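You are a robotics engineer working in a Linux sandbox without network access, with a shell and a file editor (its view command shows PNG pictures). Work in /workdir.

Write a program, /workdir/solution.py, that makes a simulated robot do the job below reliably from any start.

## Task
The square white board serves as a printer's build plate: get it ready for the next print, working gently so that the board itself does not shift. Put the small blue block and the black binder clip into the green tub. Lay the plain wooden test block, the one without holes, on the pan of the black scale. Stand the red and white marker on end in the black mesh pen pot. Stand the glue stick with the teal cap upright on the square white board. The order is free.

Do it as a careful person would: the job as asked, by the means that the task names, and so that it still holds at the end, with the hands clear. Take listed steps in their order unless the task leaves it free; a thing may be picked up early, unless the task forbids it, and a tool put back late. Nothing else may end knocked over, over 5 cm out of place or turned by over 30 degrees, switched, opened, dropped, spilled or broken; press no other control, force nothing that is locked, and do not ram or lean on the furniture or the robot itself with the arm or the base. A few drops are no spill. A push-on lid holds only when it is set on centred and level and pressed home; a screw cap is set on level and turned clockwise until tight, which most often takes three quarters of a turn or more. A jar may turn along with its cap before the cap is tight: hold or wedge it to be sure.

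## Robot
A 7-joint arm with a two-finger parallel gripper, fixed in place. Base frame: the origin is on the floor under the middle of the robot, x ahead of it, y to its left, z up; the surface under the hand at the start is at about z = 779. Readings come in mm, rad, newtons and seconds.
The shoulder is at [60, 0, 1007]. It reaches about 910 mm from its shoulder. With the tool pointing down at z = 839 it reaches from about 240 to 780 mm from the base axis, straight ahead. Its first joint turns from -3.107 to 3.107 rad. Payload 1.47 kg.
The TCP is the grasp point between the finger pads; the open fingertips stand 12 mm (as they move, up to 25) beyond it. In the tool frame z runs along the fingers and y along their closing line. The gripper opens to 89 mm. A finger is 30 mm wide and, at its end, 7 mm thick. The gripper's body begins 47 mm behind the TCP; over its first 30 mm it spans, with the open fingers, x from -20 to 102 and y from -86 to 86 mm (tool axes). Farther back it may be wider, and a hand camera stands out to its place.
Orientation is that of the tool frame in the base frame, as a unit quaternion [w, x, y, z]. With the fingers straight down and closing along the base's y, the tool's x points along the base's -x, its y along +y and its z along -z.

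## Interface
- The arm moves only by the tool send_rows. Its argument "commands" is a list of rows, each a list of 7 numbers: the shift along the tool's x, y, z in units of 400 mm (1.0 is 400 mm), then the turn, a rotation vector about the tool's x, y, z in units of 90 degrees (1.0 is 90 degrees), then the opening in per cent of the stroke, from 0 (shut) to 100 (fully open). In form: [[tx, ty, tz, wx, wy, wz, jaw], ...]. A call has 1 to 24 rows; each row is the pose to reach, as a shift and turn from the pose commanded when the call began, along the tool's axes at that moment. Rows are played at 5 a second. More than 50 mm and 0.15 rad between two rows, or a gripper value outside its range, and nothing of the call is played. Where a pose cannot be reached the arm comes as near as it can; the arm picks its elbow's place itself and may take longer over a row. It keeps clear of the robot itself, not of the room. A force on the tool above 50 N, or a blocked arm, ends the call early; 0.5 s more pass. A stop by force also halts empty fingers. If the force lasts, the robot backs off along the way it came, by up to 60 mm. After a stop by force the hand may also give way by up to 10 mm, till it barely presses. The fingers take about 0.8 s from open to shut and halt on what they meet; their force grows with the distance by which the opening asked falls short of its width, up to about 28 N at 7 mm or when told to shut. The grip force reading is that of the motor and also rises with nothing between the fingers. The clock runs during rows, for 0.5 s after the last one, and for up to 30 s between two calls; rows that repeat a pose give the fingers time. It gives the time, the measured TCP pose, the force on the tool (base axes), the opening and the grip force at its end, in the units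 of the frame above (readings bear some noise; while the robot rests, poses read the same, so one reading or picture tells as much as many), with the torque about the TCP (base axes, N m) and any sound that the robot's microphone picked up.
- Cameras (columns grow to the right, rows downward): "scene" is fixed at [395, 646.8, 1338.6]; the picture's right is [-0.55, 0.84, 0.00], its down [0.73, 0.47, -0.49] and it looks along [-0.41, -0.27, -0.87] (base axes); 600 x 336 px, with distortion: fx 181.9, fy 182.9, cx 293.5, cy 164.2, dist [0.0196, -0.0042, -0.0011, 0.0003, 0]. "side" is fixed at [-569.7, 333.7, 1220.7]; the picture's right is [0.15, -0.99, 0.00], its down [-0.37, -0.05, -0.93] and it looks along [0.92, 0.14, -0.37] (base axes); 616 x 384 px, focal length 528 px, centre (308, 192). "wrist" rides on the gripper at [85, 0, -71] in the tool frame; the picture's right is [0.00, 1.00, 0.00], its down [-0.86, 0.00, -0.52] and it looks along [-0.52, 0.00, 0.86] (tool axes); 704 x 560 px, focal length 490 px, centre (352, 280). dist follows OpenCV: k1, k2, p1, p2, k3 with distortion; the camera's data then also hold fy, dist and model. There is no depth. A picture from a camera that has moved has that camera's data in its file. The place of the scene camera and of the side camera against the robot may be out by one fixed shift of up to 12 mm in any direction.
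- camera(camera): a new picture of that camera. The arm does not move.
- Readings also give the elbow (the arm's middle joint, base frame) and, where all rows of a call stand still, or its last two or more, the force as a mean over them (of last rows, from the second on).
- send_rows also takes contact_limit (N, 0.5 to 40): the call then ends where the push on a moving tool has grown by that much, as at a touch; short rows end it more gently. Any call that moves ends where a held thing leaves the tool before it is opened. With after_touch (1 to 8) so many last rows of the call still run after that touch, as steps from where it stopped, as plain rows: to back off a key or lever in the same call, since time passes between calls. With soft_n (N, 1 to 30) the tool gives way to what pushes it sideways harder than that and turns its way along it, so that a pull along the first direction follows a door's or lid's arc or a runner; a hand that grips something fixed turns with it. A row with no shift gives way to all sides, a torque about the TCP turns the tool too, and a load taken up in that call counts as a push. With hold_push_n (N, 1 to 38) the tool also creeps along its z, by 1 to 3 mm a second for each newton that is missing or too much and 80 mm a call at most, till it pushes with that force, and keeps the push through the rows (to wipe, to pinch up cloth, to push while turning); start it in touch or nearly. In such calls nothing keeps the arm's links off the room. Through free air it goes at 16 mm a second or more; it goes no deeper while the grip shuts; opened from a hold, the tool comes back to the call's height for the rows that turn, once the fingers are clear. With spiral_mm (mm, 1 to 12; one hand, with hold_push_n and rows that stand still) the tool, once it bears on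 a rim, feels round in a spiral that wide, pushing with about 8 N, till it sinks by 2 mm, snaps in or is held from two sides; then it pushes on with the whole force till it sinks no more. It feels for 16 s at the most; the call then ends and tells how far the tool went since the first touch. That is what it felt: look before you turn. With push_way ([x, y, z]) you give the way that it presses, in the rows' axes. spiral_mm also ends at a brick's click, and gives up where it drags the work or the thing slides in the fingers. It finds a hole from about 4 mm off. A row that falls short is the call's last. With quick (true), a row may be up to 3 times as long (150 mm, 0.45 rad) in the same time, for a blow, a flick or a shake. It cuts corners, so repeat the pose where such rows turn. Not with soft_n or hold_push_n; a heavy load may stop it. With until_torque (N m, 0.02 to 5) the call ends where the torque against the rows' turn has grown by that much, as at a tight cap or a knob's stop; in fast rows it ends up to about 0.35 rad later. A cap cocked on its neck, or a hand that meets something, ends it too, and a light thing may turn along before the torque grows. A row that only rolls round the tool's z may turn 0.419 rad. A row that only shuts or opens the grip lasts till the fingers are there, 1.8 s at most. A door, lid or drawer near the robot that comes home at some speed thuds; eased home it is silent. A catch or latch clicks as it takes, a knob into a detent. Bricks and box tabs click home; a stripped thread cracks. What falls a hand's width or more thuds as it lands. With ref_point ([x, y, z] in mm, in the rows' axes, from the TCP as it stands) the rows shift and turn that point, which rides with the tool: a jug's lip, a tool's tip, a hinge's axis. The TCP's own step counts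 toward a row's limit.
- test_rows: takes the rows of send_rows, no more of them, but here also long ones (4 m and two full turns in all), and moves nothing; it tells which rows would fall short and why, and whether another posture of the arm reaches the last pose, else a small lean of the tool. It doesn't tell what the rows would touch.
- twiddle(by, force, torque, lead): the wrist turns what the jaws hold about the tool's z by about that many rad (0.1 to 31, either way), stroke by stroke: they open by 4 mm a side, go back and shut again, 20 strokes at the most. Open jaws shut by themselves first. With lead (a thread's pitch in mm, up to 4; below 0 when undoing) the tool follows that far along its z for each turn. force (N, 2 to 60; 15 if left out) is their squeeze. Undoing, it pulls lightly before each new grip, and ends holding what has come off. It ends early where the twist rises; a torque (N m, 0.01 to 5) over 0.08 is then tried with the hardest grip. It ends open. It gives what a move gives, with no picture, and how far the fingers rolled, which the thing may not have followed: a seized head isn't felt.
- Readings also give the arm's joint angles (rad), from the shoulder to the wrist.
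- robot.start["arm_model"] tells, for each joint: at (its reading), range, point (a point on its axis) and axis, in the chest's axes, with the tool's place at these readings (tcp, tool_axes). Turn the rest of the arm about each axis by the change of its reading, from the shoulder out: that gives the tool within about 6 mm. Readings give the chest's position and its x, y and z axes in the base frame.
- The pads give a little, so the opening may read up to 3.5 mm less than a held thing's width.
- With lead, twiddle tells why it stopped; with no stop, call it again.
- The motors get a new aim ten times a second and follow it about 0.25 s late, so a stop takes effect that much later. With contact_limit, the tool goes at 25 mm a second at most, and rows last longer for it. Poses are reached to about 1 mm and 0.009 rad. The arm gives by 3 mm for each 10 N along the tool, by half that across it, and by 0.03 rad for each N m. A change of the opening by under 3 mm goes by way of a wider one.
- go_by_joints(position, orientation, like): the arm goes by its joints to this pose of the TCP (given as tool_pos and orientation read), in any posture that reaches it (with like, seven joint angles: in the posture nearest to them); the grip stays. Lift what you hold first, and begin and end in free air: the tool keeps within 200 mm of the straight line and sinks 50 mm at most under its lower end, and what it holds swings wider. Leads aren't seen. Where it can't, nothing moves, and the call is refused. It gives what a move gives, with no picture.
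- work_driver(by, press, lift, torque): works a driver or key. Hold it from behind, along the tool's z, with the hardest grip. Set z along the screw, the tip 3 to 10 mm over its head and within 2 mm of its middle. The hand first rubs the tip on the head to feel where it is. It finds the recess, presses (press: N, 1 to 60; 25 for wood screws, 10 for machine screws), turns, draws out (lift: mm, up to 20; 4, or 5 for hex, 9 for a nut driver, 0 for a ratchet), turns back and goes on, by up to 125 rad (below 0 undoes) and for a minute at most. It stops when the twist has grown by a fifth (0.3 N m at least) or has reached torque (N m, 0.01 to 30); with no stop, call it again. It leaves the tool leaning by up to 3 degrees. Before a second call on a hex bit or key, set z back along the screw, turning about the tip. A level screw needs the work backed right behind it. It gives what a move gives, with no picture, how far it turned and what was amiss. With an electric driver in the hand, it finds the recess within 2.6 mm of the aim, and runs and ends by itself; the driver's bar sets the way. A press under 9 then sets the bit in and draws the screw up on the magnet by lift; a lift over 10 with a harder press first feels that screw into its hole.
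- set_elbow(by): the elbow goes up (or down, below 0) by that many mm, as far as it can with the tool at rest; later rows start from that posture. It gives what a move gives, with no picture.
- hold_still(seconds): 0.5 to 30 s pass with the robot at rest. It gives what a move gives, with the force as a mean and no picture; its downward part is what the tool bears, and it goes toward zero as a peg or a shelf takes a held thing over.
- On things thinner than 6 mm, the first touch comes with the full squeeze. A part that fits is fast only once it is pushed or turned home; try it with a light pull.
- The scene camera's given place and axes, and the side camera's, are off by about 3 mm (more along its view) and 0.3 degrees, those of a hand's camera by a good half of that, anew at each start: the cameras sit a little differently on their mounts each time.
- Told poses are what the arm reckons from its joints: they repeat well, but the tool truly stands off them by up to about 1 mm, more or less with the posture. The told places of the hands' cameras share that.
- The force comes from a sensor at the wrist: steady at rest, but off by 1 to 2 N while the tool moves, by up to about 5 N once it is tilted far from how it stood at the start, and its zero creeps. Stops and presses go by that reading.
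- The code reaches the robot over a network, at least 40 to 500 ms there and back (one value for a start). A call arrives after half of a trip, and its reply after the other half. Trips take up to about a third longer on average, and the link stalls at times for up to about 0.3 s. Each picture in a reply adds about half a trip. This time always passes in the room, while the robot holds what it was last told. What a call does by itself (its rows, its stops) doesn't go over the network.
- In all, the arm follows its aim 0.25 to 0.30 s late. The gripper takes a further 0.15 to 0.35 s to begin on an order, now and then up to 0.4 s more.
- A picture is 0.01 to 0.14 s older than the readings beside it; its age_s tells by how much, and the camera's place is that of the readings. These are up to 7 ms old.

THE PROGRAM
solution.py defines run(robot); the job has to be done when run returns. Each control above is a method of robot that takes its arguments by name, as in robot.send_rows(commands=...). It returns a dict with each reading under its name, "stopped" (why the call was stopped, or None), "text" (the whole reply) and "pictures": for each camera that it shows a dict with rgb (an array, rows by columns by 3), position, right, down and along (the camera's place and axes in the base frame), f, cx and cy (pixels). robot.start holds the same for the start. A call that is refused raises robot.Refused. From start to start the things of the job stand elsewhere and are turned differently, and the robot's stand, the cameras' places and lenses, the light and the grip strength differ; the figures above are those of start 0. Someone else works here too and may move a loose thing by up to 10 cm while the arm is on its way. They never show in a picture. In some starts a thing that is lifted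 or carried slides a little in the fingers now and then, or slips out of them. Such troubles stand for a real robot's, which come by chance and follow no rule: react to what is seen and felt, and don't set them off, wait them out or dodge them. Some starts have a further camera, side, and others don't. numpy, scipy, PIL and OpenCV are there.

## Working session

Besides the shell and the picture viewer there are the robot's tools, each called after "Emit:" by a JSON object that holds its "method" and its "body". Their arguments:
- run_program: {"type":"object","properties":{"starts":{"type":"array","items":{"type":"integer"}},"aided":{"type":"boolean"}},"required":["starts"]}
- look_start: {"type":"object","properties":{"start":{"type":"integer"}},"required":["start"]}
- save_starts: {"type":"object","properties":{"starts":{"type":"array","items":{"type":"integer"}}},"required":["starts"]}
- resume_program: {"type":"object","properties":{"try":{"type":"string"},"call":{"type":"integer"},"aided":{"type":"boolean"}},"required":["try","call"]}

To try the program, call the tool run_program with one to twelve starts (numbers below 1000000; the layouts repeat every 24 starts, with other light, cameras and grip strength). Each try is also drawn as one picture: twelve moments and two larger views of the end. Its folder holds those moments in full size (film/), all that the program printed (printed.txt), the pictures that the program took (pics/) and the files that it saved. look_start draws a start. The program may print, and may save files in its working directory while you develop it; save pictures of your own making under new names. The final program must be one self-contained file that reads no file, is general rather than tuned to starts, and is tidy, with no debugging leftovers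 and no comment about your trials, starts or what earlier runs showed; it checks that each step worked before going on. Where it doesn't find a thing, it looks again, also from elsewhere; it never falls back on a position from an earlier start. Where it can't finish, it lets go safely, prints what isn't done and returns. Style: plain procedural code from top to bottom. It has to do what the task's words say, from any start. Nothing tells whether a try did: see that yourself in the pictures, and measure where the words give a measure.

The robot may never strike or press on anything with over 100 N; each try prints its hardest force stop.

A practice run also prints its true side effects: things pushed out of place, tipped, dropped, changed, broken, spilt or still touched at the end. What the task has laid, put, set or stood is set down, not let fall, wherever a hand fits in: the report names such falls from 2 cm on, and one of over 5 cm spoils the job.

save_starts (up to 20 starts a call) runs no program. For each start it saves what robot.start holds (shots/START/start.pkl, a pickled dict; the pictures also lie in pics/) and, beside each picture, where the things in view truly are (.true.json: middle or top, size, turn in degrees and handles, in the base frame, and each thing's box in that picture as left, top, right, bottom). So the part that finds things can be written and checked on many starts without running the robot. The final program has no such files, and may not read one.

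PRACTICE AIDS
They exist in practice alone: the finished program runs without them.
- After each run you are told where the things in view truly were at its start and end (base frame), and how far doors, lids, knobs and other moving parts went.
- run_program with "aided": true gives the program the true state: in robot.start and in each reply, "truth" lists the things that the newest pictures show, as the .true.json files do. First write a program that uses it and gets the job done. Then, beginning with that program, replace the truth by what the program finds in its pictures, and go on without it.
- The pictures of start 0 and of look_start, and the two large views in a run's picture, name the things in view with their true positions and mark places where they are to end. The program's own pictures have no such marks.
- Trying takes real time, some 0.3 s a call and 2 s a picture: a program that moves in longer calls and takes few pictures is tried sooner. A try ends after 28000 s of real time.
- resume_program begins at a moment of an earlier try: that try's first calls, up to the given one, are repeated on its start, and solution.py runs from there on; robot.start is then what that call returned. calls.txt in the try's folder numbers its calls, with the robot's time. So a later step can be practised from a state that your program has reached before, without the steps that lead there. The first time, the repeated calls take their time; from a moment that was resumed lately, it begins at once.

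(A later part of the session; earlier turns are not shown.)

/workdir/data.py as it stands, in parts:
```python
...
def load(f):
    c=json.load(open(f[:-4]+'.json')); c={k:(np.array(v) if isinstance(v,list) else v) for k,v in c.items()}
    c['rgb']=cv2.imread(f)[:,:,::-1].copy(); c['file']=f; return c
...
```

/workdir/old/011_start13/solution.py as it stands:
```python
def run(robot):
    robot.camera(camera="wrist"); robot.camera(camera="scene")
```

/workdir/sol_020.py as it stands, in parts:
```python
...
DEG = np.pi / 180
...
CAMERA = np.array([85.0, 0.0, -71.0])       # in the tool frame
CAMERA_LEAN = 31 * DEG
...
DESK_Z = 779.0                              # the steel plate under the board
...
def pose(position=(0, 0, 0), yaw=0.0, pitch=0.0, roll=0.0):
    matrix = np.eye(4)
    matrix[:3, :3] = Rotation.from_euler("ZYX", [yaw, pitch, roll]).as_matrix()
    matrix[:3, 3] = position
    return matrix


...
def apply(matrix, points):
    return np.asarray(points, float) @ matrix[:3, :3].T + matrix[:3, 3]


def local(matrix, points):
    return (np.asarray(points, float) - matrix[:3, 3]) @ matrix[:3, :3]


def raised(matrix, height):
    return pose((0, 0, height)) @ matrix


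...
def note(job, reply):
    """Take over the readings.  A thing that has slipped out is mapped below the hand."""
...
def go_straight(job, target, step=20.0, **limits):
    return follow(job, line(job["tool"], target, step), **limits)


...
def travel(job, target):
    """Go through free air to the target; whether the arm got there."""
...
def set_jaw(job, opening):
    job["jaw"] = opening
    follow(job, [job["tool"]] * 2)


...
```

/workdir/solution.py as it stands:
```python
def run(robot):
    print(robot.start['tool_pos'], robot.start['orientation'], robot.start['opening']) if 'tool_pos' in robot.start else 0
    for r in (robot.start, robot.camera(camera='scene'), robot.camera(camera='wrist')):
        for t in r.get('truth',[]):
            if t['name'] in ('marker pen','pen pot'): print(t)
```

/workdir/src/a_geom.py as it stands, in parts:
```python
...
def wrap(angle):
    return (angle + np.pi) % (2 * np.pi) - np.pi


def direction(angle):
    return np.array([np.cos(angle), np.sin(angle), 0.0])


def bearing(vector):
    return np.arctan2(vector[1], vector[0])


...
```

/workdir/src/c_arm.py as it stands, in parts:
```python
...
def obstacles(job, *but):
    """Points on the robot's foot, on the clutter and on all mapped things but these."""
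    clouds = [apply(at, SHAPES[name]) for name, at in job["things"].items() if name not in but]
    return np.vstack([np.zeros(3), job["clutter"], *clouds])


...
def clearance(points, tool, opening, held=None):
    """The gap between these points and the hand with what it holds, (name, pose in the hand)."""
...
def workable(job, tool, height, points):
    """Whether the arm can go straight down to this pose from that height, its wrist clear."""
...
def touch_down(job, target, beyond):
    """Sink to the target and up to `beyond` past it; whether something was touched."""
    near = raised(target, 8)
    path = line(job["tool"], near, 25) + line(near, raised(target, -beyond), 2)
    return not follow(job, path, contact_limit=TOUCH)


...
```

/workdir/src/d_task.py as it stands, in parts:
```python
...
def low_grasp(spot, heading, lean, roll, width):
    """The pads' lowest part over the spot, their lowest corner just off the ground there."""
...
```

View /workdir/v/a.jpg

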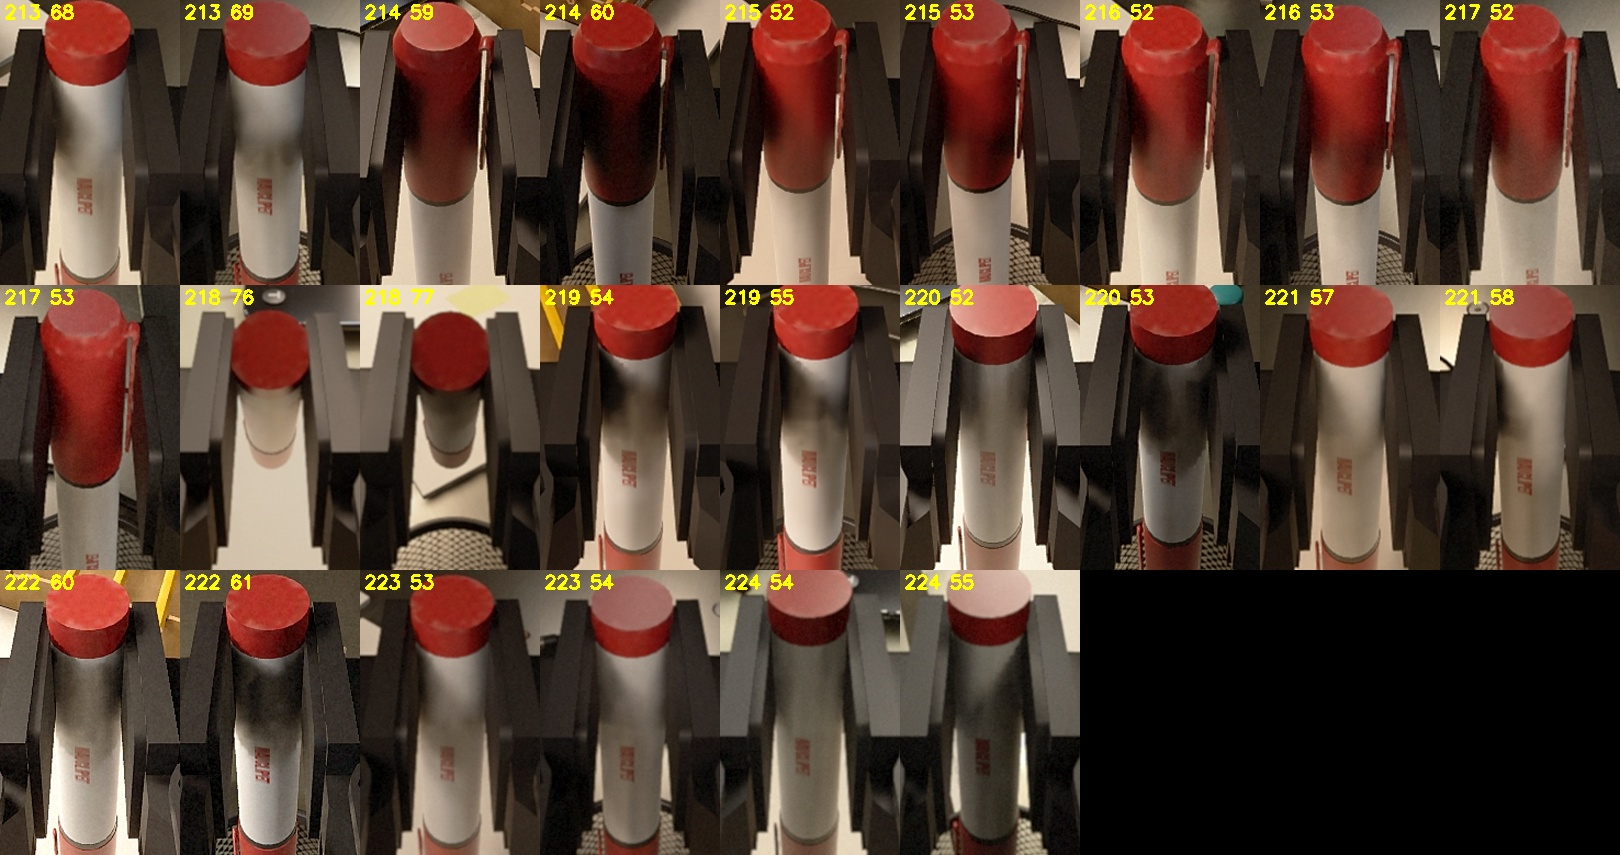

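Emit:
{"method": "resume_program", "body": {"try": "020_start218", "call": 288, "aided": true}}

```text
start 218: the program ran to its end; ended at 478 s after 2 calls; force stops 0; side effects: marker is still touched; picture: runs/021_start218/film.png
truly, at the start (base frame, mm): small block eraser middle [520.0, 240.0, 789.0], turned -90.0 degrees; small parts tub middle [434.0, 468.0, 787.0], turned 112.0 degrees; binder clip middle [563.0, 88.0, 793.0], turned 83.0 degrees; wooden stop block middle [680.0, 210.0, 793.0], turned -90.0 degrees; kitchen scale pan top [698.0, 440.0, 778.0], turned -90.0 degrees; marker pen middle [634.0, 36.0, 794.0], turned -179.0 degrees; pen pot top [426.0, -105.0, 783.0], turned 83.0 degrees; glue stick middle [705.0, -47.0, 827.0], turned 39.0 degrees; square work board middle [612.0, 149.0, 782.0], turned -89.0 degrees; steel ruler middle [403.0, 179.0, 780.0], turned -90.0 degrees; kitchen scale tare button middle [594.0, 385.0, 779.0], slid to -0.0 (shut 0.0, open 2.0); sticky note middle [600.0, 148.0, 785.0], turned -84.0 degrees
truly, at the end (base frame, mm): small block eraser middle [424.0, 495.0, 768.0], turned -68.0 degrees; small parts tub middle [434.0, 468.0, 787.0], turned 112.0 degrees; binder clip middle [437.0, 461.0, 772.0], turned -68.0 degrees; wooden stop block middle [699.0, 439.0, 786.0], turned -105.0 degrees; kitchen scale pan top [698.0, 440.0, 778.0], turned -90.0 degrees; marker pen middle [433.0, -86.0, 975.0], turned 59.0 degrees; pen pot top [426.0, -106.0, 783.0], turned 83.0 degrees; glue stick middle [705.0, -47.0, 827.0], turned 39.0 degrees; square work board middle [612.0, 149.0, 782.0], turned -89.0 degrees; pen pot middle [426.0, -106.0, 828.0], turned 83.0 degrees; thick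 black cable middle [383.0, -231.0, 753.0]; thick cable connector middle [584.0, -224.0, 788.0], turned 27.0 degrees; thin lead connector middle [601.0, -321.0, 784.0], turned 30.0 degrees; thin black lead middle [373.0, -353.0, 727.0]; steel ruler middle [403.0, 179.0, 780.0], turned -90.0 degrees; sticky note middle [600.0, 148.0, 785.0], turned -84.0 degrees
truly, parts that move: kitchen scale tare button slides from 0 (shut) to 2 (open) mm: -0 at the start, -0 to -0 on the way, -0 at the end
[411.0, -126.5, 1023.3] [-0.338, 0.637, 0.37, 0.586] 16.8
{'name': 'marker pen', 'centre': [433.0, -86.0, 975.0], 'size': [135.0, 20.0, 18.0], 'yaw': 59.0, 'tilt': 112, 'foot_top_z': [909.0, 1041.0]}
{'name': 'pen pot', 'top': [426.0, -106.0, 783.0], 'size': [55.0, 55.0], 'yaw': 83.0}
{'name': 'pen pot', 'centre': [426.0, -106.0, 828.0], 'size': [80.0, 80.0, 98.0], 'yaw': 83.0, 'tilt': 0, 'foot_top_z': [779.0, 877.0]}
{'name': 'marker pen', 'centre': [433.0, -86.0, 975.0], 'size': [135.0, 20.0, 18.0], 'yaw': 59.0, 'tilt': 112, 'foot_top_z': [909.0, 1041.0]}
{'name': 'pen pot', 'top': [426.0, -106.0, 783.0], 'size': [55.0, 55.0], 'yaw': 83.0}
{'name': 'pen pot', 'centre': [426.0, -106.0, 828.0], 'size': [80.0, 80.0, 98.0], 'yaw': 83.0, 'tilt': 0, 'foot_top_z': [779.0, 877.0]}
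{'name': 'marker pen', 'centre': [433.0, -86.0, 975.0], 'size': [135.0, 20.0, 18.0], 'yaw': 59.0, 'tilt': 112, 'foot_top_z': [909.0, 1041.0]}
{'name': 'pen pot', 'top': [426.0, -106.0, 783.0], 'size': [55.0, 55.0], 'yaw': 83.0}
{'name': 'pen pot', 'centre': [426.0, -106.0, 828.0], 'size': [80.0, 80.0, 98.0], 'yaw': 83.0, 'tilt': 0, 'foot_top_z': [779.0, 877.0]}
```

```bash
cd /workdir && cp sol_020.py solution.py && cat > mkhand.py <<'EOF'
"""in-hand marker pictures -> hand.pkl"""
import glob,json,pickle,os,cv2,numpy as np
exec(open('sol_020.py').read())
out=[]
for d in sorted(glob.glob('runs/0*')):
    if not os.path.isdir(d+'/pics'): continue
    fs=sorted(glob.glob(d+'/pics/*_wrist.png'),key=lambda f:int(f.split('/')[-1].split('_')[0]))
    calls=[c for c in json.load(open(d+'/calls.json')) if c['call']=='camera'] if os.path.exists(d+'/calls.json') else None
    for k,f in enumerate(fs):
        j=json.load(open(f[:-3]+'json'))
        if j['along'][2]<-0.85 or k==0: continue
        r,dn,al=[np.array(j[x]) for x in('right','down','along')]
        T=np.eye(4); c,s=np.cos(CAMERA_LEAN),np.sin(CAMERA_LEAN)
        T[:3,0]=-c*dn-s*al; T[:3,1]=r; T[:3,2]=-s*dn+c*al; T[:3,3]=j['position']-T[:3,:3]@CAMERA
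        if T[2,2]<-0.5 or T[2,3]>1060: continue
        t=None
        if calls and len(calls)==len(fs)-1: t=calls[k-1]['truth'].get('marker')
        out.append(dict(f=f,k=k,j=j,T=T,t=t))
        print(d[5:],k,round(np.degrees(np.arcsin(T[2,2]))),t and (t['tilt'],local(T,t['centre']).round().tolist()),end=' | ')
pickle.dump(out,open('hand.pkl','wb')); print(len(out)); print(j)
EOF
python mkhand.py
```

```text
005_start0 39 -5 (90, [-48.0, 1.0, 23.0]) | 005_start0 40 -5 (90, [-47.0, 1.0, 23.0]) | 005_start0 41 -5 (90, [-47.0, 1.0, 23.0]) | 005_start0 42 -5 (90, [-48.0, 1.0, 23.0]) | 005_start0 43 -5 (90, [-122.0, 2.0, 30.0]) | 005_start1 39 -15 (90, [-42.0, 1.0, 33.0]) | 005_start1 40 -15 (90, [-42.0, 0.0, 33.0]) | 005_start1 41 -15 (90, [-42.0, 0.0, 34.0]) | 005_start1 42 -15 (90, [-43.0, 0.0, 34.0]) | 005_start1 43 -15 (90, [-115.0, 1.0, 53.0]) | 005_start22 48 -15 (94, [-42.0, -0.0, 35.0]) | 005_start22 49 -15 (94, [-41.0, -0.0, 35.0]) | 005_start22 50 -15 (94, [-41.0, -1.0, 36.0]) | 005_start22 51 -15 (92, [-41.0, -0.0, 38.0]) | 005_start22 52 -15 (90, [-113.0, 0.0, 60.0]) | 005_start8 39 -15 (90, [-42.0, -1.0, 34.0]) | 005_start8 40 -15 (90, [-41.0, -1.0, 33.0]) | 005_start8 41 -16 (90, [-41.0, -1.0, 34.0]) | 005_start8 42 -16 (90, [-42.0, -0.0, 34.0]) | 005_start8 43 -16 (90, [-114.0, -1.0, 53.0]) | 006_start100 39 -15 (89, [-42.0, -0.0, 33.0]) | 006_start100 40 -15 (89, [-42.0, 0.0, 33.0]) | 006_start100 41 -15 (89, [-42.0, 1.0, 33.0]) | 006_start100 42 -15 (90, [-43.0, -0.0, 32.0]) | 006_start100 43 -15 (90, [-115.0, 0.0, 52.0]) | 006_start108 39 -15 (90, [-43.0, 0.0, 33.0]) | 006_start108 40 -15 (90, [-43.0, 1.0, 32.0]) | 006_start108 41 -15 (90, [-43.0, 1.0, 32.0]) | 006_start108 42 -15 (90, [-43.0, -0.0, 33.0]) | 006_start108 43 -15 (90, [-115.0, -0.0, 52.0])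 | 006_start110 39 -15 (91, [-42.0, -2.0, 32.0]) | 006_start110 40 -15 (90, [-42.0, -2.0, 32.0]) | 006_start110 41 -15 (91, [-42.0, -2.0, 32.0]) | 006_start110 42 -15 (90, [-43.0, -2.0, 32.0]) | 006_start110 43 -15 (90, [-116.0, -1.0, 52.0]) | 006_start111 48 -5 (90, [-47.0, -0.0, 24.0]) | 006_start111 49 -5 (90, [-47.0, 0.0, 23.0]) | 006_start111 50 -5 (89, [-128.0, 0.0, 25.0]) | 006_start111 51 -5 (90, [-129.0, -1.0, 24.0]) | 006_start111 52 -5 (90, [-204.0, -0.0, 31.0]) | 006_start112 48 -15 (90, [-42.0, 2.0, 32.0]) | 006_start112 49 -15 (90, [-43.0, 1.0, 32.0]) | 006_start112 50 -15 (90, [-43.0, 1.0, 32.0]) | 006_start112 51 -15 (90, [-42.0, 1.0, 32.0]) | 006_start112 52 -15 (90, [-115.0, 1.0, 52.0]) | 006_start113 39 -15 (90, [-41.0, 0.0, 32.0]) | 006_start113 40 -15 (90, [-42.0, 0.0, 32.0]) | 006_start113 41 -15 (90, [-42.0, -0.0, 32.0]) | 006_start113 42 -15 (90, [-42.0, 1.0, 32.0]) | 006_start113 43 -15 (90, [-115.0, 1.0, 52.0]) | 006_start114 39 -15 (90, [-41.0, -1.0, 32.0]) | 006_start114 40 -15 (90, [-42.0, -1.0, 32.0]) | 006_start114 41 -16 (90, [-42.0, -1.0, 31.0]) | 006_start114 42 -15 (90, [-43.0, -1.0, 32.0]) | 006_start114 43 -15 (90, [-115.0, -0.0, 52.0]) | 006_start115 39 -15 (90, [-42.0, -2.0, 32.0]) | 006_start115 40 -15 (90, [-42.0, -2.0, 32.0]) | 006_start115 41 -15 (116, [-53.0, 3.0, 40.0]) | 006_start115 42 -15 (116, [-53.0, 3.0, 40.0]) | 006_start115 43 -15 (116, [-125.0, 3.0, 60.0]) | 006_start115 59 -15 (116, [-111.0, 223.0, -53.0]) | 006_start115 60 -15 (116, [-114.0, 223.0, -52.0]) | 006_start115 61 -15 (116, [-21.0, 224.0, -77.0]) | 006_start115 62 -15 (116, [-21.0, 224.0, -77.0]) | 006_start115 63 -15 (116, [-94.0, 224.0, -58.0]) | 006_start116 39 -5 (90, [-47.0, 0.0, 22.0]) | 006_start116 40 -5 (90, [-47.0, 0.0, 22.0]) | 006_start116 41 -5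 (90, [-47.0, 0.0, 21.0]) | 006_start116 42 -5 (90, [-48.0, 0.0, 23.0]) | 006_start116 43 -5 (90, [-122.0, 0.0, 29.0]) | 006_start119 48 -15 (90, [-41.0, -0.0, 33.0]) | 006_start119 49 -15 (90, [-41.0, -0.0, 32.0]) | 006_start119 50 -15 (90, [-41.0, -1.0, 32.0]) | 006_start119 51 -15 (90, [-42.0, 0.0, 33.0]) | 006_start119 52 -15 (90, [-114.0, -0.0, 54.0]) | 010_start13 100 -22 (0, [-219.0, 34.0, -20.0]) | 010_start13 197 -22 (74, [-310.0, 139.0, -301.0]) | 010_start13 203 -22 (74, [-286.0, 133.0, -322.0]) | 010_start13 255 -22 (74, [-308.0, 138.0, -303.0]) | 010_start13 261 -22 (74, [-285.0, 143.0, -322.0]) | 010_start13 338 -23 (70, [-313.0, 140.0, -304.0]) | 010_start13 343 -22 (70, [-370.0, 274.0, -526.0]) | 010_start13 345 -22 (70, [-288.0, 136.0, -329.0]) | 010_start13 420 -22 (70, [-309.0, 136.0, -309.0]) | 010_start13 426 -22 (70, [-284.0, 133.0, -330.0]) | 010_start13 475 -22 (70, [-311.0, 137.0, -309.0]) | 010_start13 481 -22 (70, [-286.0, 135.0, -328.0]) | 015_start13 70 -5 (90, [-47.0, -1.0, 22.0]) | 015_start13 71 -5 (91, [-47.0, -1.0, 22.0]) | 015_start21 107 -6 (90, [-48.0, 2.0, 23.0]) | 015_start21 108 -5 (90, [-46.0, 1.0, 22.0]) | 015_start22 102 -5 (90, [-47.0, -0.0, 23.0]) | 015_start22 103 -5 (90, [-46.0, -1.0, 23.0]) | 015_start22 146 3 (90, [-51.0, -1.0, 15.0]) | 015_start22 147 3 (90, [-53.0, -0.0, 14.0]) | 015_start23 81 -5 (90, [-47.0, 2.0, 23.0]) | 015_start23 82 -5 (90, [-47.0, 2.0, 23.0]) | 015_start6 87 -5 (90, [-46.0, -2.0, 23.0]) | 015_start6 88 -5 (90, [-47.0, -1.0, 23.0]) | 015_start8 90 -5 (91, [-47.0, 1.0, 23.0]) | 015_start8 91 -5 (91, [-46.0, 1.0, 22.0]) | 016_start11 73 -5 (90, [-48.0, -1.0, 23.0]) | 016_start11 74 -5 (90, [-48.0, -1.0, 23.0]) | 016_start16 33 -22 (0, [-209.0, -5.0, 2.0]) | 016_start16 67 3 (90, [-47.0, -0.0, 15.0])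 | 016_start16 93 -22 (90, [-286.0, 93.0, -279.0]) | 016_start16 130 -22 (90, [-289.0, 90.0, -276.0]) | 016_start16 134 -22 (90, [-287.0, 97.0, -277.0]) | 016_start22 90 -5 (90, [-47.0, -1.0, 23.0]) | 016_start22 91 -5 (90, [-47.0, -1.0, 22.0]) | 016_start23 77 -5 (90, [-48.0, 2.0, 24.0]) | 016_start3 101 -5 (90, [-51.0, -1.0, 22.0]) | 016_start3 102 -5 (90, [-50.0, -1.0, 21.0]) | 017_start16 53 3 (90, [-48.0, 1.0, 15.0]) | 017_start16 60 3 (90, [-46.0, 0.0, 15.0]) | 017_start16 67 3 (90, [-48.0, 0.0, 14.0]) | 017_start16 74 3 (90, [-47.0, 0.0, 15.0]) | 017_start16 81 3 (90, [-47.0, 0.0, 14.0]) | 017_start16 88 3 (90, [-47.0, -0.0, 15.0]) | 017_start16 95 3 (90, [-47.0, 0.0, 15.0]) | 017_start16 102 3 (90, [-47.0, -0.0, 15.0]) | 017_start16 109 3 (90, [-47.0, 1.0, 14.0]) | 017_start16 116 3 (90, [-47.0, -0.0, 15.0]) | 017_start16 123 3 (90, [-49.0, 0.0, 14.0]) | 017_start16 130 3 (90, [-47.0, 0.0, 15.0]) | 017_start16 137 3 (90, [-46.0, 1.0, 15.0]) | 017_start16 144 3 (90, [-47.0, -0.0, 15.0]) | 017_start16 151 3 (90, [-47.0, 1.0, 14.0]) | 017_start16 158 3 (90, [-47.0, -0.0, 15.0]) | 017_start16 193 3 (90, [-48.0, -0.0, 15.0]) | 017_start16 200 2 (90, [-48.0, -0.0, 15.0]) | 017_start16 207 3 (90, [-47.0, 0.0, 15.0]) | 017_start16 214 3 (90, [-48.0, 0.0, 15.0]) | 017_start16 221 3 (90, [-48.0, 1.0, 14.0]) | 017_start16 228 3 (90, [-47.0, -0.0, 15.0]) | 017_start16 235 3 (90, [-48.0, -0.0, 14.0]) | 017_start16 242 3 (90, [-47.0, -0.0, 14.0]) | 017_start16 249 3 (90, [-47.0, -0.0, 15.0]) | 017_start16 256 3 (90, [-47.0, -0.0, 14.0]) | 017_start16 263 3 (90, [-47.0, -0.0, 15.0]) | 017_start16 270 3 (90, [-47.0, -0.0, 14.0]) | 017_start16 277 3 (90, [-47.0, -0.0, 15.0]) | 017_start16 284 3 (90, [-47.0, 1.0, 14.0]) | 017_start16 291 3 (90, [-47.0, 0.0, 15.0]) | 017_start16 298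 3 (90, [-46.0, 1.0, 15.0]) | 017_start200 54 -5 (90, [-48.0, -2.0, 22.0]) | 017_start200 55 -5 (90, [-47.0, -1.0, 22.0]) | 017_start200 62 -5 (90, [-47.0, -1.0, 22.0]) | 017_start200 63 -5 (90, [-46.0, -1.0, 21.0]) | 017_start200 70 -5 (90, [-47.0, -2.0, 22.0]) | 017_start200 71 -5 (90, [-46.0, -2.0, 22.0]) | 017_start200 84 -5 (90, [-46.0, -2.0, 22.0]) | 017_start200 85 -5 (90, [-45.0, -1.0, 21.0]) | 017_start200 92 -5 (90, [-47.0, -1.0, 22.0]) | 017_start200 93 -5 (90, [-47.0, -2.0, 22.0]) | 017_start200 100 -5 (89, [-47.0, -2.0, 21.0]) | 017_start200 101 -5 (90, [-47.0, -2.0, 21.0]) | 017_start200 108 -5 (90, [-47.0, -2.0, 22.0]) | 017_start200 109 -5 (90, [-47.0, -2.0, 22.0]) | 017_start200 116 -5 (90, [-46.0, -2.0, 22.0]) | 017_start200 117 -5 (90, [-47.0, -1.0, 22.0]) | 017_start200 124 -5 (90, [-46.0, -2.0, 21.0]) | 017_start200 125 -5 (90, [-46.0, -1.0, 22.0]) | 017_start200 132 -5 (90, [-47.0, -2.0, 22.0]) | 017_start200 133 -5 (90, [-47.0, -1.0, 22.0]) | 017_start200 140 -5 (90, [-46.0, -1.0, 22.0]) | 017_start200 141 -5 (89, [-46.0, -1.0, 21.0]) | 017_start200 148 -5 (90, [-46.0, -1.0, 22.0]) | 017_start200 149 -5 (90, [-46.0, -1.0, 21.0]) | 017_start200 156 -5 (90, [-47.0, -2.0, 22.0]) | 017_start200 157 -5 (90, [-47.0, -1.0, 22.0]) | 017_start200 164 -5 (90, [-46.0, -2.0, 21.0]) | 017_start200 165 -5 (90, [-47.0, -1.0, 22.0]) | 017_start200 172 -5 (90, [-47.0, -2.0, 22.0]) | 017_start200 173 -5 (90, [-47.0, -2.0, 22.0]) | 017_start200 213 3 (90, [-50.0, -1.0, 16.0]) | 017_start200 214 3 (90, [-50.0, -2.0, 16.0]) | 017_start201 53 -5 (90, [-46.0, -2.0, 22.0]) | 017_start201 54 -5 (91, [-46.0, -1.0, 22.0]) | 017_start202 54 -5 (89, [-47.0, -1.0, 23.0]) | 017_start202 55 -5 (90, [-48.0, -2.0, 22.0]) | 017_start203 54 -5 (90, [-46.0, 1.0, 22.0]) | 017_start203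 55 -5 (90, [-45.0, 1.0, 22.0]) | 017_start204 60 -5 (90, [-47.0, 0.0, 23.0]) | 017_start204 61 -6 (90, [-47.0, -0.0, 23.0]) | 017_start205 58 3 (90, [-51.0, -1.0, 15.0]) | 017_start205 59 3 (90, [-50.0, -0.0, 16.0]) | 017_start206 52 -5 (90, [-48.0, -1.0, 22.0]) | 017_start206 53 -5 (90, [-48.0, -1.0, 22.0]) | 018_start16 53 3 (90, [-48.0, 0.0, 15.0]) | 018_start16 54 3 (90, [-49.0, -0.0, 15.0]) | 018_start200 54 -5 (90, [-47.0, -1.0, 21.0]) | 018_start200 55 -5 (90, [-47.0, -2.0, 22.0]) | 018_start207 52 -6 (90, [-47.0, -1.0, 23.0]) | 018_start207 53 -5 (90, [-49.0, -1.0, 23.0]) | 018_start208 57 3 (90, [-50.0, 1.0, 15.0]) | 018_start208 58 3 (90, [-51.0, 1.0, 15.0]) | 018_start209 68 -5 (90, [-48.0, -1.0, 22.0]) | 018_start210 59 -5 (90, [-45.0, -1.0, 23.0]) | 018_start210 60 -5 (91, [-45.0, -1.0, 22.0]) | 018_start211 65 -5 (90, [-46.0, -1.0, 22.0]) | 018_start211 66 -5 (90, [-48.0, -1.0, 23.0]) | 018_start212 52 -5 (90, [-47.0, -2.0, 22.0]) | 018_start212 53 -5 (90, [-46.0, -2.0, 22.0]) | 019_start0 70 -5 (89, [-45.0, 0.0, 23.0]) | 019_start0 71 -5 (89, [-45.0, -0.0, 23.0]) | 020_start213 68 -5 None | 020_start213 69 -5 None | 020_start214 59 -6 None | 020_start214 60 -5 None | 020_start215 52 -5 None | 020_start215 53 -5 None | 020_start216 52 -5 None | 020_start216 53 -5 None | 020_start217 52 -5 None | 020_start217 53 -5 None | 020_start218 76 -5 None | 020_start218 77 -5 None | 020_start219 54 -6 None | 020_start219 55 -5 None | 020_start220 52 -5 None | 020_start220 53 -5 None | 020_start221 57 -5 None | 020_start221 58 -5 None | 020_start222 60 -5 None | 020_start222 61 -5 None | 020_start223 53 -5 None | 020_start223 54 -5 None | 020_start224 54 -5 None | 020_start224 55 -5 None | 021_start218 1 -5 None | 231
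{'position': [380.2, -180.6, 1114.2], 'right': [0.8678, -0.4968, 0.0027], 'down': [-0.2906, -0.512, -0.8083], 'along': [0.4031, 0.7006, -0.5888], 'f': 489.5, 'cx': 352.0, 'cy': 280.0, 'age_s': 0.031}
```

```bash
cd /workdir && cat > mkswing.py <<'EOF'
"""practice only: let the lifted marker sag between the pads by known angles and photograph it"""
import sys,pickle,numpy as np
H=[h for h in pickle.load(open('hand.pkl','rb')) if '020_' in h['f']]
stops={}
for h in H: stops.setdefault(h['f'].split('/')[1],[]).append(h)
tab=[]
import glob,json
for d,hs in stops.items():
    cam=[int(l.split()[0]) for l in open(f'runs/{d}/calls.txt') if 'camera' in l]
    fs=sorted(glob.glob(f'runs/{d}/pics/*_wrist.json'),key=lambda f:int(f.split('/')[-1].split('_')[0]))
    print(d,cam[hs[0]['k']-2]+2)
    tab.append((json.load(open(fs[hs[0]['k']-2]))['position'],[h['T'].tolist() for h in hs]))
s=open('sol_020.py').read()
s+=f'''
TAB={tab}
'''+'''
import pickle
def run(robot):
    print(list(robot.start))
    job={"robot":robot,"arm":{k:np.array(v) for k,v in robot.start["arm_model"].items()},"chest":np.array(robot.start["chest position"]),
         "white":np.full(3,200.),"trim":np.zeros(3),"things":{},"clutter":np.empty((0,3)),"blocked":[],"held":None,"jaw":0}
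    note(job,robot.start)
    above=job["tool"]; eye=apply(above,CAMERA)
    stops=[np.array(T) for T in min(TAB,key=lambda t:np.linalg.norm(t[0]-eye))[1]]
    for T in stops: T[:3,:3]=Rotation.from_matrix(T[:3,:3]).as_matrix()
    for t in robot.camera(camera='scene')['truth']:
        if t['name'] in('pen pot','glue stick') and 'centre' in t: job['things']['pot' if 'pot' in t['name'] else 'glue']=pose((*t['centre'][:2],DESK_Z))
    hold=pose((-116,0,25),pitch=np.pi/2); job['held']='marker',hold
    out=[]
    def truth():
        r=robot.camera(camera='wrist'); t=[t for t in r['truth'] if t['name']=='marker pen'][0]; return r,t
    for deg in (9,15,30,45):
        go_straight(job,raised(above,-62+116*np.sin(deg*DEG)))
        w=job['opening']
        for extra in (0,.3,.6,.9,1.2,1.5):
            set_jaw(job,w+extra); set_jaw(job,0)
            r,t=truth(); print(deg,w,extra,t['tilt'],t['foot_top_z'],job['opening'])
            if t['foot_top_z'][0]<788: break
        if not job['held']: break
        go_straight(job,raised(job['tool'],50))
        for T in stops:
            travel(job,T); r,t=truth(); print('  at stop',t['tilt'],local(job['tool'],t['centre']).round())
            out.append(dict(p=r['pictures']['wrist'],T=job['tool'],t=t,o=job['opening']))
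        travel(job,raised(above,60))
        if not job['held']: break
    pickle.dump(out,open('swing.pkl','wb'))
'''
open('solution.py','w').write(s)
EOF
python mkswing.py
```

```text
020_start213 251
020_start214 212
020_start215 188
020_start216 190
020_start217 192
020_start218 280
020_start219 196
020_start220 186
020_start221 211
020_start222 221
020_start223 197
020_start224 202
```

Emit:
{"method": "resume_program", "body": {"try": "020_start220", "call": 186, "aided": true}}

```text
start 220: the program ran to its end; ended at 266 s after 5 calls; force stops 0; side effects: none; picture: runs/022_start220/film.png
truly, at the start (base frame, mm): small block eraser middle [233.0, 573.0, 789.0], turned -45.0 degrees; small parts tub middle [41.0, 610.0, 787.0], turned 56.0 degrees; binder clip middle [462.0, 533.0, 793.0], turned -109.0 degrees; wooden stop block middle [367.0, 665.0, 793.0], turned -45.0 degrees; kitchen scale pan top [217.0, 840.0, 778.0], turned -45.0 degrees; marker pen middle [390.0, 434.0, 794.0], turned -98.0 degrees; pen pot top [503.0, 317.0, 783.0], turned 15.0 degrees; glue stick middle [590.0, 501.0, 827.0], turned 68.0 degrees; square work board middle [362.0, 573.0, 782.0], turned -44.0 degrees; steel ruler middle [194.0, 447.0, 780.0], turned -44.0 degrees; sticky note middle [355.0, 564.0, 785.0], turned -39.0 degrees; kitchen scale tare button middle [183.0, 728.0, 779.0], slid to -0.0 (shut 0.0, open 2.0)
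truly, at the end (base frame, mm): small block eraser middle [57.0, 632.0, 768.0], turned -124.0 degrees; small parts tub middle [41.0, 610.0, 787.0], turned 56.0 degrees; binder clip middle [35.0, 604.0, 772.0], turned -125.0 degrees; wooden stop block middle [217.0, 841.0, 786.0], turned -105.0 degrees; kitchen scale pan top [217.0, 840.0, 778.0], turned -45.0 degrees; marker pen middle [390.0, 437.0, 794.0], turned -98.0 degrees; pen pot top [503.0, 317.0, 783.0], turned 15.0 degrees; glue stick middle [590.0, 501.0, 827.0], turned 68.0 degrees; square work board middle [362.0, 573.0, 782.0], turned -44.0 degrees; sticky note middle [355.0, 564.0, 785.0], turned -39.0 degrees; pen pot middle [503.0, 317.0, 828.0], turned 15.0 degrees; steel ruler middle [194.0, 447.0, 780.0], turned -44.0 degrees; unsharpened pencil middle [578.0, 690.0, 820.0], turned -126.0 degrees; unsharpened pencil middle [556.0, 717.0, 820.0], turned -126.0 degrees; unsharpened pencil middle [532.0, 737.0, 820.0], turned -126.0 degrees; thick cable connector middle [607.0, 291.0, 788.0], turned 72.0 degrees
truly, parts that move: kitchen scale tare button slides from 0 (shut) to 2 (open) mm: -0 at the start, -0 to -0 on the way, -0 at the end; sharpener rotor turns from 0 (shut) to 360 (open) degrees: -0 at the start, -0 to -0 on the way, -0 at the end
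['stopped', 'text', 'clock', 'tool_pos', 'orientation', 'contact_force', 'moment', 'opening', 'finger_force', 'joint angles', 'elbow', "joints allow a turn about the tool's z of", 'chest position', 'chest axes', 'truth', 'pictures', 'arm_model']
9 16.8 0 0 [785.0, 803.0] 0.0
```

```bash
cd /workdir && sed -i 's/for extra in (0,.3,.6,.9,1.2,1.5)/for extra in (-2,-1.4,-1,-.7,-.5,-.35,-.2)/' mkswing.py && python mkswing.py >/dev/null
```

```text
(no output)
```

Emit:
{"method": "resume_program", "body": {"try": "020_start220", "call": 186, "aided": true}}

```text
start 220: the program ran to its end; ended at 268 s after 8 calls; force stops 0; side effects: none; picture: runs/023_start220/film.png
truly, at the start (base frame, mm): small block eraser middle [233.0, 573.0, 789.0], turned -45.0 degrees; small parts tub middle [41.0, 610.0, 787.0], turned 56.0 degrees; binder clip middle [462.0, 533.0, 793.0], turned -109.0 degrees; wooden stop block middle [367.0, 665.0, 793.0], turned -45.0 degrees; kitchen scale pan top [217.0, 840.0, 778.0], turned -45.0 degrees; marker pen middle [390.0, 434.0, 794.0], turned -98.0 degrees; pen pot top [503.0, 317.0, 783.0], turned 15.0 degrees; glue stick middle [590.0, 501.0, 827.0], turned 68.0 degrees; square work board middle [362.0, 573.0, 782.0], turned -44.0 degrees; steel ruler middle [194.0, 447.0, 780.0], turned -44.0 degrees; sticky note middle [355.0, 564.0, 785.0], turned -39.0 degrees; kitchen scale tare button middle [183.0, 728.0, 779.0], slid to -0.0 (shut 0.0, open 2.0)
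truly, at the end (base frame, mm): small block eraser middle [57.0, 632.0, 768.0], turned -124.0 degrees; small parts tub middle [41.0, 610.0, 787.0], turned 56.0 degrees; binder clip middle [35.0, 604.0, 772.0], turned -125.0 degrees; wooden stop block middle [217.0, 841.0, 786.0], turned -105.0 degrees; kitchen scale pan top [217.0, 840.0, 778.0], turned -45.0 degrees; marker pen middle [391.0, 436.0, 794.0], turned -96.0 degrees; pen pot top [503.0, 317.0, 783.0], turned 15.0 degrees; glue stick middle [590.0, 501.0, 827.0], turned 68.0 degrees; square work board middle [362.0, 573.0, 782.0], turned -44.0 degrees; sticky note middle [355.0, 564.0, 785.0], turned -39.0 degrees; pen pot middle [503.0, 317.0, 828.0], turned 15.0 degrees; steel ruler middle [194.0, 447.0, 780.0], turned -44.0 degrees; unsharpened pencil middle [578.0, 690.0, 820.0], turned -126.0 degrees; unsharpened pencil middle [556.0, 717.0, 820.0], turned -126.0 degrees; unsharpened pencil middle [532.0, 737.0, 820.0], turned -126.0 degrees; thick cable connector middle [607.0, 291.0, 788.0], turned 72.0 degrees
truly, parts that move: kitchen scale tare button slides from 0 (shut) to 2 (open) mm: -0 at the start, -0 to -0 on the way, -0 at the end
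['stopped', 'text', 'clock', 'tool_pos', 'orientation', 'contact_force', 'moment', 'opening', 'finger_force', 'joint angles', 'elbow', "joints allow a turn about the tool's z of", 'chest position', 'chest axes', 'truth', 'pictures', 'arm_model']
9 16.8 -2 0 [802.0, 821.0] 16.8
9 16.8 -1.4 18 [783.0, 806.0] 0.0
```

```bash
cd /workdir && python - <<'EOF'
s=open('mkswing.py').read()
i=s.index('    for deg in (9,15,30,45):'); j=s.index("    pickle.dump(out")
s=s[:i]+'''    r,t=truth(); heading=bearing(above[:,0]); spot=np.r_[t['centre'][:2],BOARD_Z]+48.5*direction(heading)
    grasp=raised(above,-62)
    for deg in (8,14,20,30,42):
        new=low_grasp(spot,heading,-(5+deg)*DEG,0,17)
        if not workable(job,new,HOVER,obstacles(job,'marker')) or clearance(obstacles(job,'marker'),new,40)<5: print('skip',deg); continue
        travel(job,raised(grasp,62)); touch_down(job,grasp,10); job['held']=None; set_jaw(job,40)
        go_straight(job,raised(grasp,30)); grasp=new
        go_straight(job,raised(grasp,30)); touch_down(job,grasp,10); go_straight(job,raised(job['tool'],2)); set_jaw(job,0)
        job['held']='marker',hold
        go_straight(job,raised(grasp,62))
        for T in stops:
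            travel(job,T); r,t=truth(); print(deg,'at stop',t['tilt'],local(job['tool'],t['centre']).round(),job['opening'])
            out.append(dict(p=r['pictures']['wrist'],T=job['tool'],t=t,o=job['opening']))
        if not job['held']: break
'''+s[j:]
s=s.replace("    print(list(robot.start))\n","")
open('mkswing.py','w').write(s)
EOF
python mkswing.py >/dev/null
```

```text
(no output)
```

Emit:
{"method": "resume_program", "body": {"try": "020_start220", "call": 186, "aided": true}}

```text
start 220: the program ran to its end; ended at 320 s after 40 calls; force stops 0; side effects: none; picture: runs/024_start220/film.png
truly, at the start (base frame, mm): small block eraser middle [233.0, 573.0, 789.0], turned -45.0 degrees; small parts tub middle [41.0, 610.0, 787.0], turned 56.0 degrees; binder clip middle [462.0, 533.0, 793.0], turned -109.0 degrees; wooden stop block middle [367.0, 665.0, 793.0], turned -45.0 degrees; kitchen scale pan top [217.0, 840.0, 778.0], turned -45.0 degrees; marker pen middle [390.0, 434.0, 794.0], turned -98.0 degrees; pen pot top [503.0, 317.0, 783.0], turned 15.0 degrees; glue stick middle [590.0, 501.0, 827.0], turned 68.0 degrees; square work board middle [362.0, 573.0, 782.0], turned -44.0 degrees; steel ruler middle [194.0, 447.0, 780.0], turned -44.0 degrees; sticky note middle [355.0, 564.0, 785.0], turned -39.0 degrees; kitchen scale tare button middle [183.0, 728.0, 779.0], slid to -0.0 (shut 0.0, open 2.0)
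truly, at the end (base frame, mm): small block eraser middle [57.0, 632.0, 768.0], turned -124.0 degrees; small parts tub middle [41.0, 610.0, 787.0], turned 56.0 degrees; binder clip middle [35.0, 604.0, 772.0], turned -125.0 degrees; wooden stop block middle [217.0, 841.0, 786.0], turned -105.0 degrees; kitchen scale pan top [217.0, 840.0, 778.0], turned -45.0 degrees; marker pen middle [388.0, 442.0, 794.0], turned -96.0 degrees; pen pot top [503.0, 317.0, 783.0], turned 15.0 degrees; glue stick middle [590.0, 501.0, 827.0], turned 68.0 degrees; square work board middle [362.0, 573.0, 782.0], turned -44.0 degrees; pen pot middle [503.0, 317.0, 828.0], turned 15.0 degrees; thick cable connector middle [607.0, 291.0, 788.0], turned 72.0 degrees; thick black cable middle [470.0, 144.0, 753.0]; grey lead connector middle [786.0, 351.0, 786.0], turned -108.0 degrees; thin black lead middle [548.0, 50.0, 727.0]; sticky note middle [355.0, 564.0, 785.0], turned -39.0 degrees; steel ruler middle [194.0, 447.0, 780.0], turned -44.0 degrees
truly, parts that move: kitchen scale tare button slides from 0 (shut) to 2 (open) mm: -0 at the start, -0 to -0 on the way, -0 at the end
8 at stop 98 [-44.  -2.  31.] 16.8
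8 at stop 99 [-44.  -2.  31.] 16.8
14 at stop 0 [-14.  -3.  92.] 0.0
14 at stop 0 [-219. -142.  137.] 0.0
```

```bash
cd /workdir && python - <<'EOF'
s=open('mkswing.py').read()
i=s.index('    r,t=truth(); heading'); j=s.index("    pickle.dump(out")
s=s[:i]+'''    heading=bearing(above[:,0]); grasp=raised(above,-62)
    for deg in (10,15,20,30,42):
        if job['held']:
            travel(job,raised(grasp,62)); touch_down(job,grasp,10); job['held']=None; set_jaw(job,40)
        job['jaw']=40; travel(job,raised(grasp,62))
        r,t=truth(); heading+=wrap(2*(t['yaw']*DEG-heading))/2; spot=np.r_[t['centre'][:2],BOARD_Z]+48.5*direction(heading)
        new=low_grasp(spot,heading,-(5+deg)*DEG,0,17)
        if not workable(job,new,HOVER,obstacles(job,'marker')) or clearance(obstacles(job,'marker'),new,40)<5: print('skip',deg); continue
        grasp=new
        go_straight(job,raised(grasp,50)); touch_down(job,grasp,10); go_straight(job,raised(job['tool'],2)); set_jaw(job,0); print('shut',job['opening'])
        job['held']='marker',hold
        go_straight(job,raised(grasp,62))
        for T in stops:
            if job['held']: travel(job,T)
            if not job['held']: print('slip'); break
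            r,t=truth(); print(deg,'at stop',t['tilt'],local(job['tool'],t['centre']).round(),job['opening'])
            out.append(dict(p=r['pictures']['wrist'],T=job['tool'],t=t,o=job['opening']))
'''+s[j:]
open('mkswing.py','w').write(s)
EOF
python mkswing.py >/dev/null
```

```text
(no output)
```

Emit:
{"method": "resume_program", "body": {"try": "020_start220", "call": 186, "aided": true}}

```text
start 220: the program ran to its end; ended at 348 s after 58 calls; force stops 0; side effects: none; picture: runs/025_start220/film.png
truly, at the start (base frame, mm): small block eraser middle [233.0, 573.0, 789.0], turned -45.0 degrees; small parts tub middle [41.0, 610.0, 787.0], turned 56.0 degrees; binder clip middle [462.0, 533.0, 793.0], turned -109.0 degrees; wooden stop block middle [367.0, 665.0, 793.0], turned -45.0 degrees; kitchen scale pan top [217.0, 840.0, 778.0], turned -45.0 degrees; marker pen middle [390.0, 434.0, 794.0], turned -98.0 degrees; pen pot top [503.0, 317.0, 783.0], turned 15.0 degrees; glue stick middle [590.0, 501.0, 827.0], turned 68.0 degrees; square work board middle [362.0, 573.0, 782.0], turned -44.0 degrees; steel ruler middle [194.0, 447.0, 780.0], turned -44.0 degrees; sticky note middle [355.0, 564.0, 785.0], turned -39.0 degrees; kitchen scale tare button middle [183.0, 728.0, 779.0], slid to -0.0 (shut 0.0, open 2.0)
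truly, at the end (base frame, mm): small block eraser middle [57.0, 632.0, 768.0], turned -124.0 degrees; small parts tub middle [41.0, 610.0, 787.0], turned 56.0 degrees; binder clip middle [35.0, 604.0, 772.0], turned -125.0 degrees; wooden stop block middle [217.0, 841.0, 786.0], turned -105.0 degrees; kitchen scale pan top [217.0, 840.0, 778.0], turned -45.0 degrees; marker pen middle [456.0, 418.0, 791.0], turned 84.0 degrees; pen pot top [503.0, 317.0, 783.0], turned 15.0 degrees; glue stick middle [590.0, 501.0, 827.0], turned 68.0 degrees; square work board middle [362.0, 573.0, 782.0], turned -44.0 degrees; sticky note middle [355.0, 564.0, 785.0], turned -39.0 degrees; pen pot middle [503.0, 317.0, 828.0], turned 15.0 degrees; steel ruler middle [194.0, 447.0, 780.0], turned -44.0 degrees; unsharpened pencil middle [578.0, 690.0, 820.0], turned -126.0 degrees; unsharpened pencil middle [556.0, 717.0, 820.0], turned -126.0 degrees; unsharpened pencil middle [532.0, 737.0, 820.0], turned -126.0 degrees; unsharpened pencil middle [509.0, 759.0, 820.0], turned -126.0 degrees
truly, parts that move: kitchen scale tare button slides from 0 (shut) to 2 (open) mm: -0 at the start, -0 to -0 on the way, -0 at the end
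shut 16.8
10 at stop 99 [-43.  -2.  33.] 16.8
10 at stop 100 [-42.  -2.  32.] 16.8
shut 16.8
slip
shut 16.8
20 at stop 110 [-37.  -1.  41.] 16.8
slip
skip 30
skip 42
```

Emit:
{"method": "resume_program", "body": {"try": "020_start216", "call": 190, "aided": true}}

```text
start 216: the program ran to its end; ended at 338 s after 20 calls; force stops 0; side effects: none; picture: runs/026_start216/film.png
truly, at the start (base frame, mm): small block eraser middle [198.0, 537.0, 789.0], turned -45.0 degrees; small parts tub middle [15.0, 655.0, 787.0], turned -110.0 degrees; binder clip middle [341.0, 411.0, 793.0], turned -52.0 degrees; wooden stop block middle [332.0, 629.0, 793.0], turned -45.0 degrees; kitchen scale pan top [182.0, 805.0, 778.0], turned -45.0 degrees; marker pen middle [401.0, 532.0, 794.0], turned 36.0 degrees; pen pot top [413.0, 306.0, 783.0], turned 168.0 degrees; glue stick middle [617.0, 485.0, 827.0], turned 158.0 degrees; square work board middle [327.0, 538.0, 782.0], turned -44.0 degrees; pen pot middle [413.0, 306.0, 828.0], turned 168.0 degrees; thick cable connector middle [571.0, 255.0, 788.0], turned 72.0 degrees; thick black cable middle [434.0, 108.0, 753.0]; thin lead connector middle [652.0, 199.0, 784.0], turned 75.0 degrees; sticky note middle [319.0, 529.0, 785.0], turned -39.0 degrees; steel ruler middle [158.0, 412.0, 780.0], turned -44.0 degrees; thin black lead middle [513.0, 14.0, 727.0]
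truly, at the end (base frame, mm): small block eraser middle [25.0, 681.0, 768.0], turned -110.0 degrees; small parts tub middle [15.0, 655.0, 787.0], turned -110.0 degrees; binder clip middle [12.0, 649.0, 772.0], turned -109.0 degrees; wooden stop block middle [183.0, 804.0, 786.0], turned -75.0 degrees; kitchen scale pan top [182.0, 805.0, 778.0], turned -45.0 degrees; marker pen middle [401.0, 532.0, 794.0], turned 36.0 degrees; pen pot top [413.0, 306.0, 783.0], turned 168.0 degrees; glue stick middle [617.0, 485.0, 827.0], turned 158.0 degrees; square work board middle [327.0, 538.0, 782.0], turned -44.0 degrees; unsharpened pencil middle [543.0, 655.0, 820.0], turned -126.0 degrees; unsharpened pencil middle [521.0, 682.0, 820.0], turned -126.0 degrees; sticky note middle [319.0, 529.0, 785.0], turned -39.0 degrees; unsharpened pencil middle [496.0, 702.0, 820.0], turned -126.0 degrees; unsharpened pencil middle [474.0, 724.0, 820.0], turned -126.0 degrees; narrow work board middle [512.0, 697.0, 782.0], turned -46.0 degrees; unsharpened pencil middle [449.0, 742.0, 820.0], turned -126.0 degrees
truly, parts that move: sharpener rotor turns from 0 (shut) to 360 (open) degrees: -0 at the start, -0 to -0 on the way, -0 at the end; kitchen scale tare button slides from 0 (shut) to 2 (open) mm: -0 at the start, -0 to -0 on the way, -0 at the end
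skip 10
skip 15
skip 20
skip 30
skip 42
```

Emit:
{"method": "resume_program", "body": {"try": "020_start223", "call": 197, "aided": true}}

```text
start 223: the program ran to its end; ended at 470 s after 96 calls; force stops 0; side effects: pen pot tipped; pen pot was pushed out of place; picture: runs/027_start223/film.png
truly, at the start (base frame, mm): small block eraser middle [198.0, 537.0, 789.0], turned -45.0 degrees; small parts tub middle [-9.0, 631.0, 787.0], turned -92.0 degrees; binder clip middle [363.0, 376.0, 793.0], turned 140.0 degrees; wooden stop block middle [332.0, 629.0, 793.0], turned -45.0 degrees; kitchen scale pan top [182.0, 805.0, 778.0], turned -45.0 degrees; marker pen middle [432.0, 506.0, 794.0], turned 101.0 degrees; pen pot top [420.0, 252.0, 783.0], turned 161.0 degrees; glue stick middle [317.0, 209.0, 827.0], turned -58.0 degrees; square work board middle [327.0, 538.0, 782.0], turned -44.0 degrees; steel ruler middle [158.0, 412.0, 780.0], turned -44.0 degrees; pen pot middle [420.0, 252.0, 828.0], turned 161.0 degrees; sticky note middle [319.0, 529.0, 785.0], turned -39.0 degrees; thick black cable middle [434.0, 108.0, 753.0]
truly, at the end (base frame, mm): small block eraser middle [-9.0, 660.0, 768.0], turned 88.0 degrees; small parts tub middle [-9.0, 632.0, 787.0], turned -92.0 degrees; binder clip middle [-8.0, 624.0, 772.0], turned 88.0 degrees; wooden stop block middle [183.0, 807.0, 786.0], turned -75.0 degrees; kitchen scale pan top [182.0, 805.0, 778.0], turned -45.0 degrees; marker pen middle [462.0, 390.0, 792.0], turned -80.0 degrees; pen pot top [400.0, 245.0, 819.0], turned 119.0 degrees; glue stick middle [317.0, 209.0, 827.0], turned -58.0 degrees; square work board middle [327.0, 538.0, 782.0],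 turned -44.0 degrees; sticky note middle [319.0, 529.0, 785.0], turned -39.0 degrees; pen pot middle [439.0, 267.0, 819.0], turned 119.0 degrees; unsharpened pencil middle [543.0, 655.0, 820.0], turned -126.0 degrees; unsharpened pencil middle [521.0, 682.0, 820.0], turned -126.0 degrees; thick cable connector middle [571.0, 255.0, 788.0], turned 72.0 degrees; unsharpened pencil middle [496.0, 702.0, 820.0], turned -126.0 degrees; narrow work board middle [512.0, 697.0, 782.0], turned -46.0 degrees
truly, parts that move: kitchen scale tare button slides from 0 (shut) to 2 (open) mm: -0 at the start, -0 to -0 on the way, -0 at the end; bin handle turns from 0 (shut) to 150 (open) degrees: -0 at the start, -0 to -0 on the way, -0 at the end
shut 16.7
10 at stop 100 [-42.  -1.  33.] 16.7
10 at stop 100 [-42.  -1.  33.] 16.7
shut 16.7
15 at stop 105 [-40.  -2.  37.] 16.7
15 at stop 105 [-40.  -1.  37.] 16.7
shut 16.7
20 at stop 110 [-36.  -1.  41.] 16.7
20 at stop 110 [-36.  -1.  41.] 16.7
shut 16.7
30 at stop 120 [-32.  -1.  48.] 16.7
30 at stop 120 [-31.  -0.  48.] 16.7
skip 42
```

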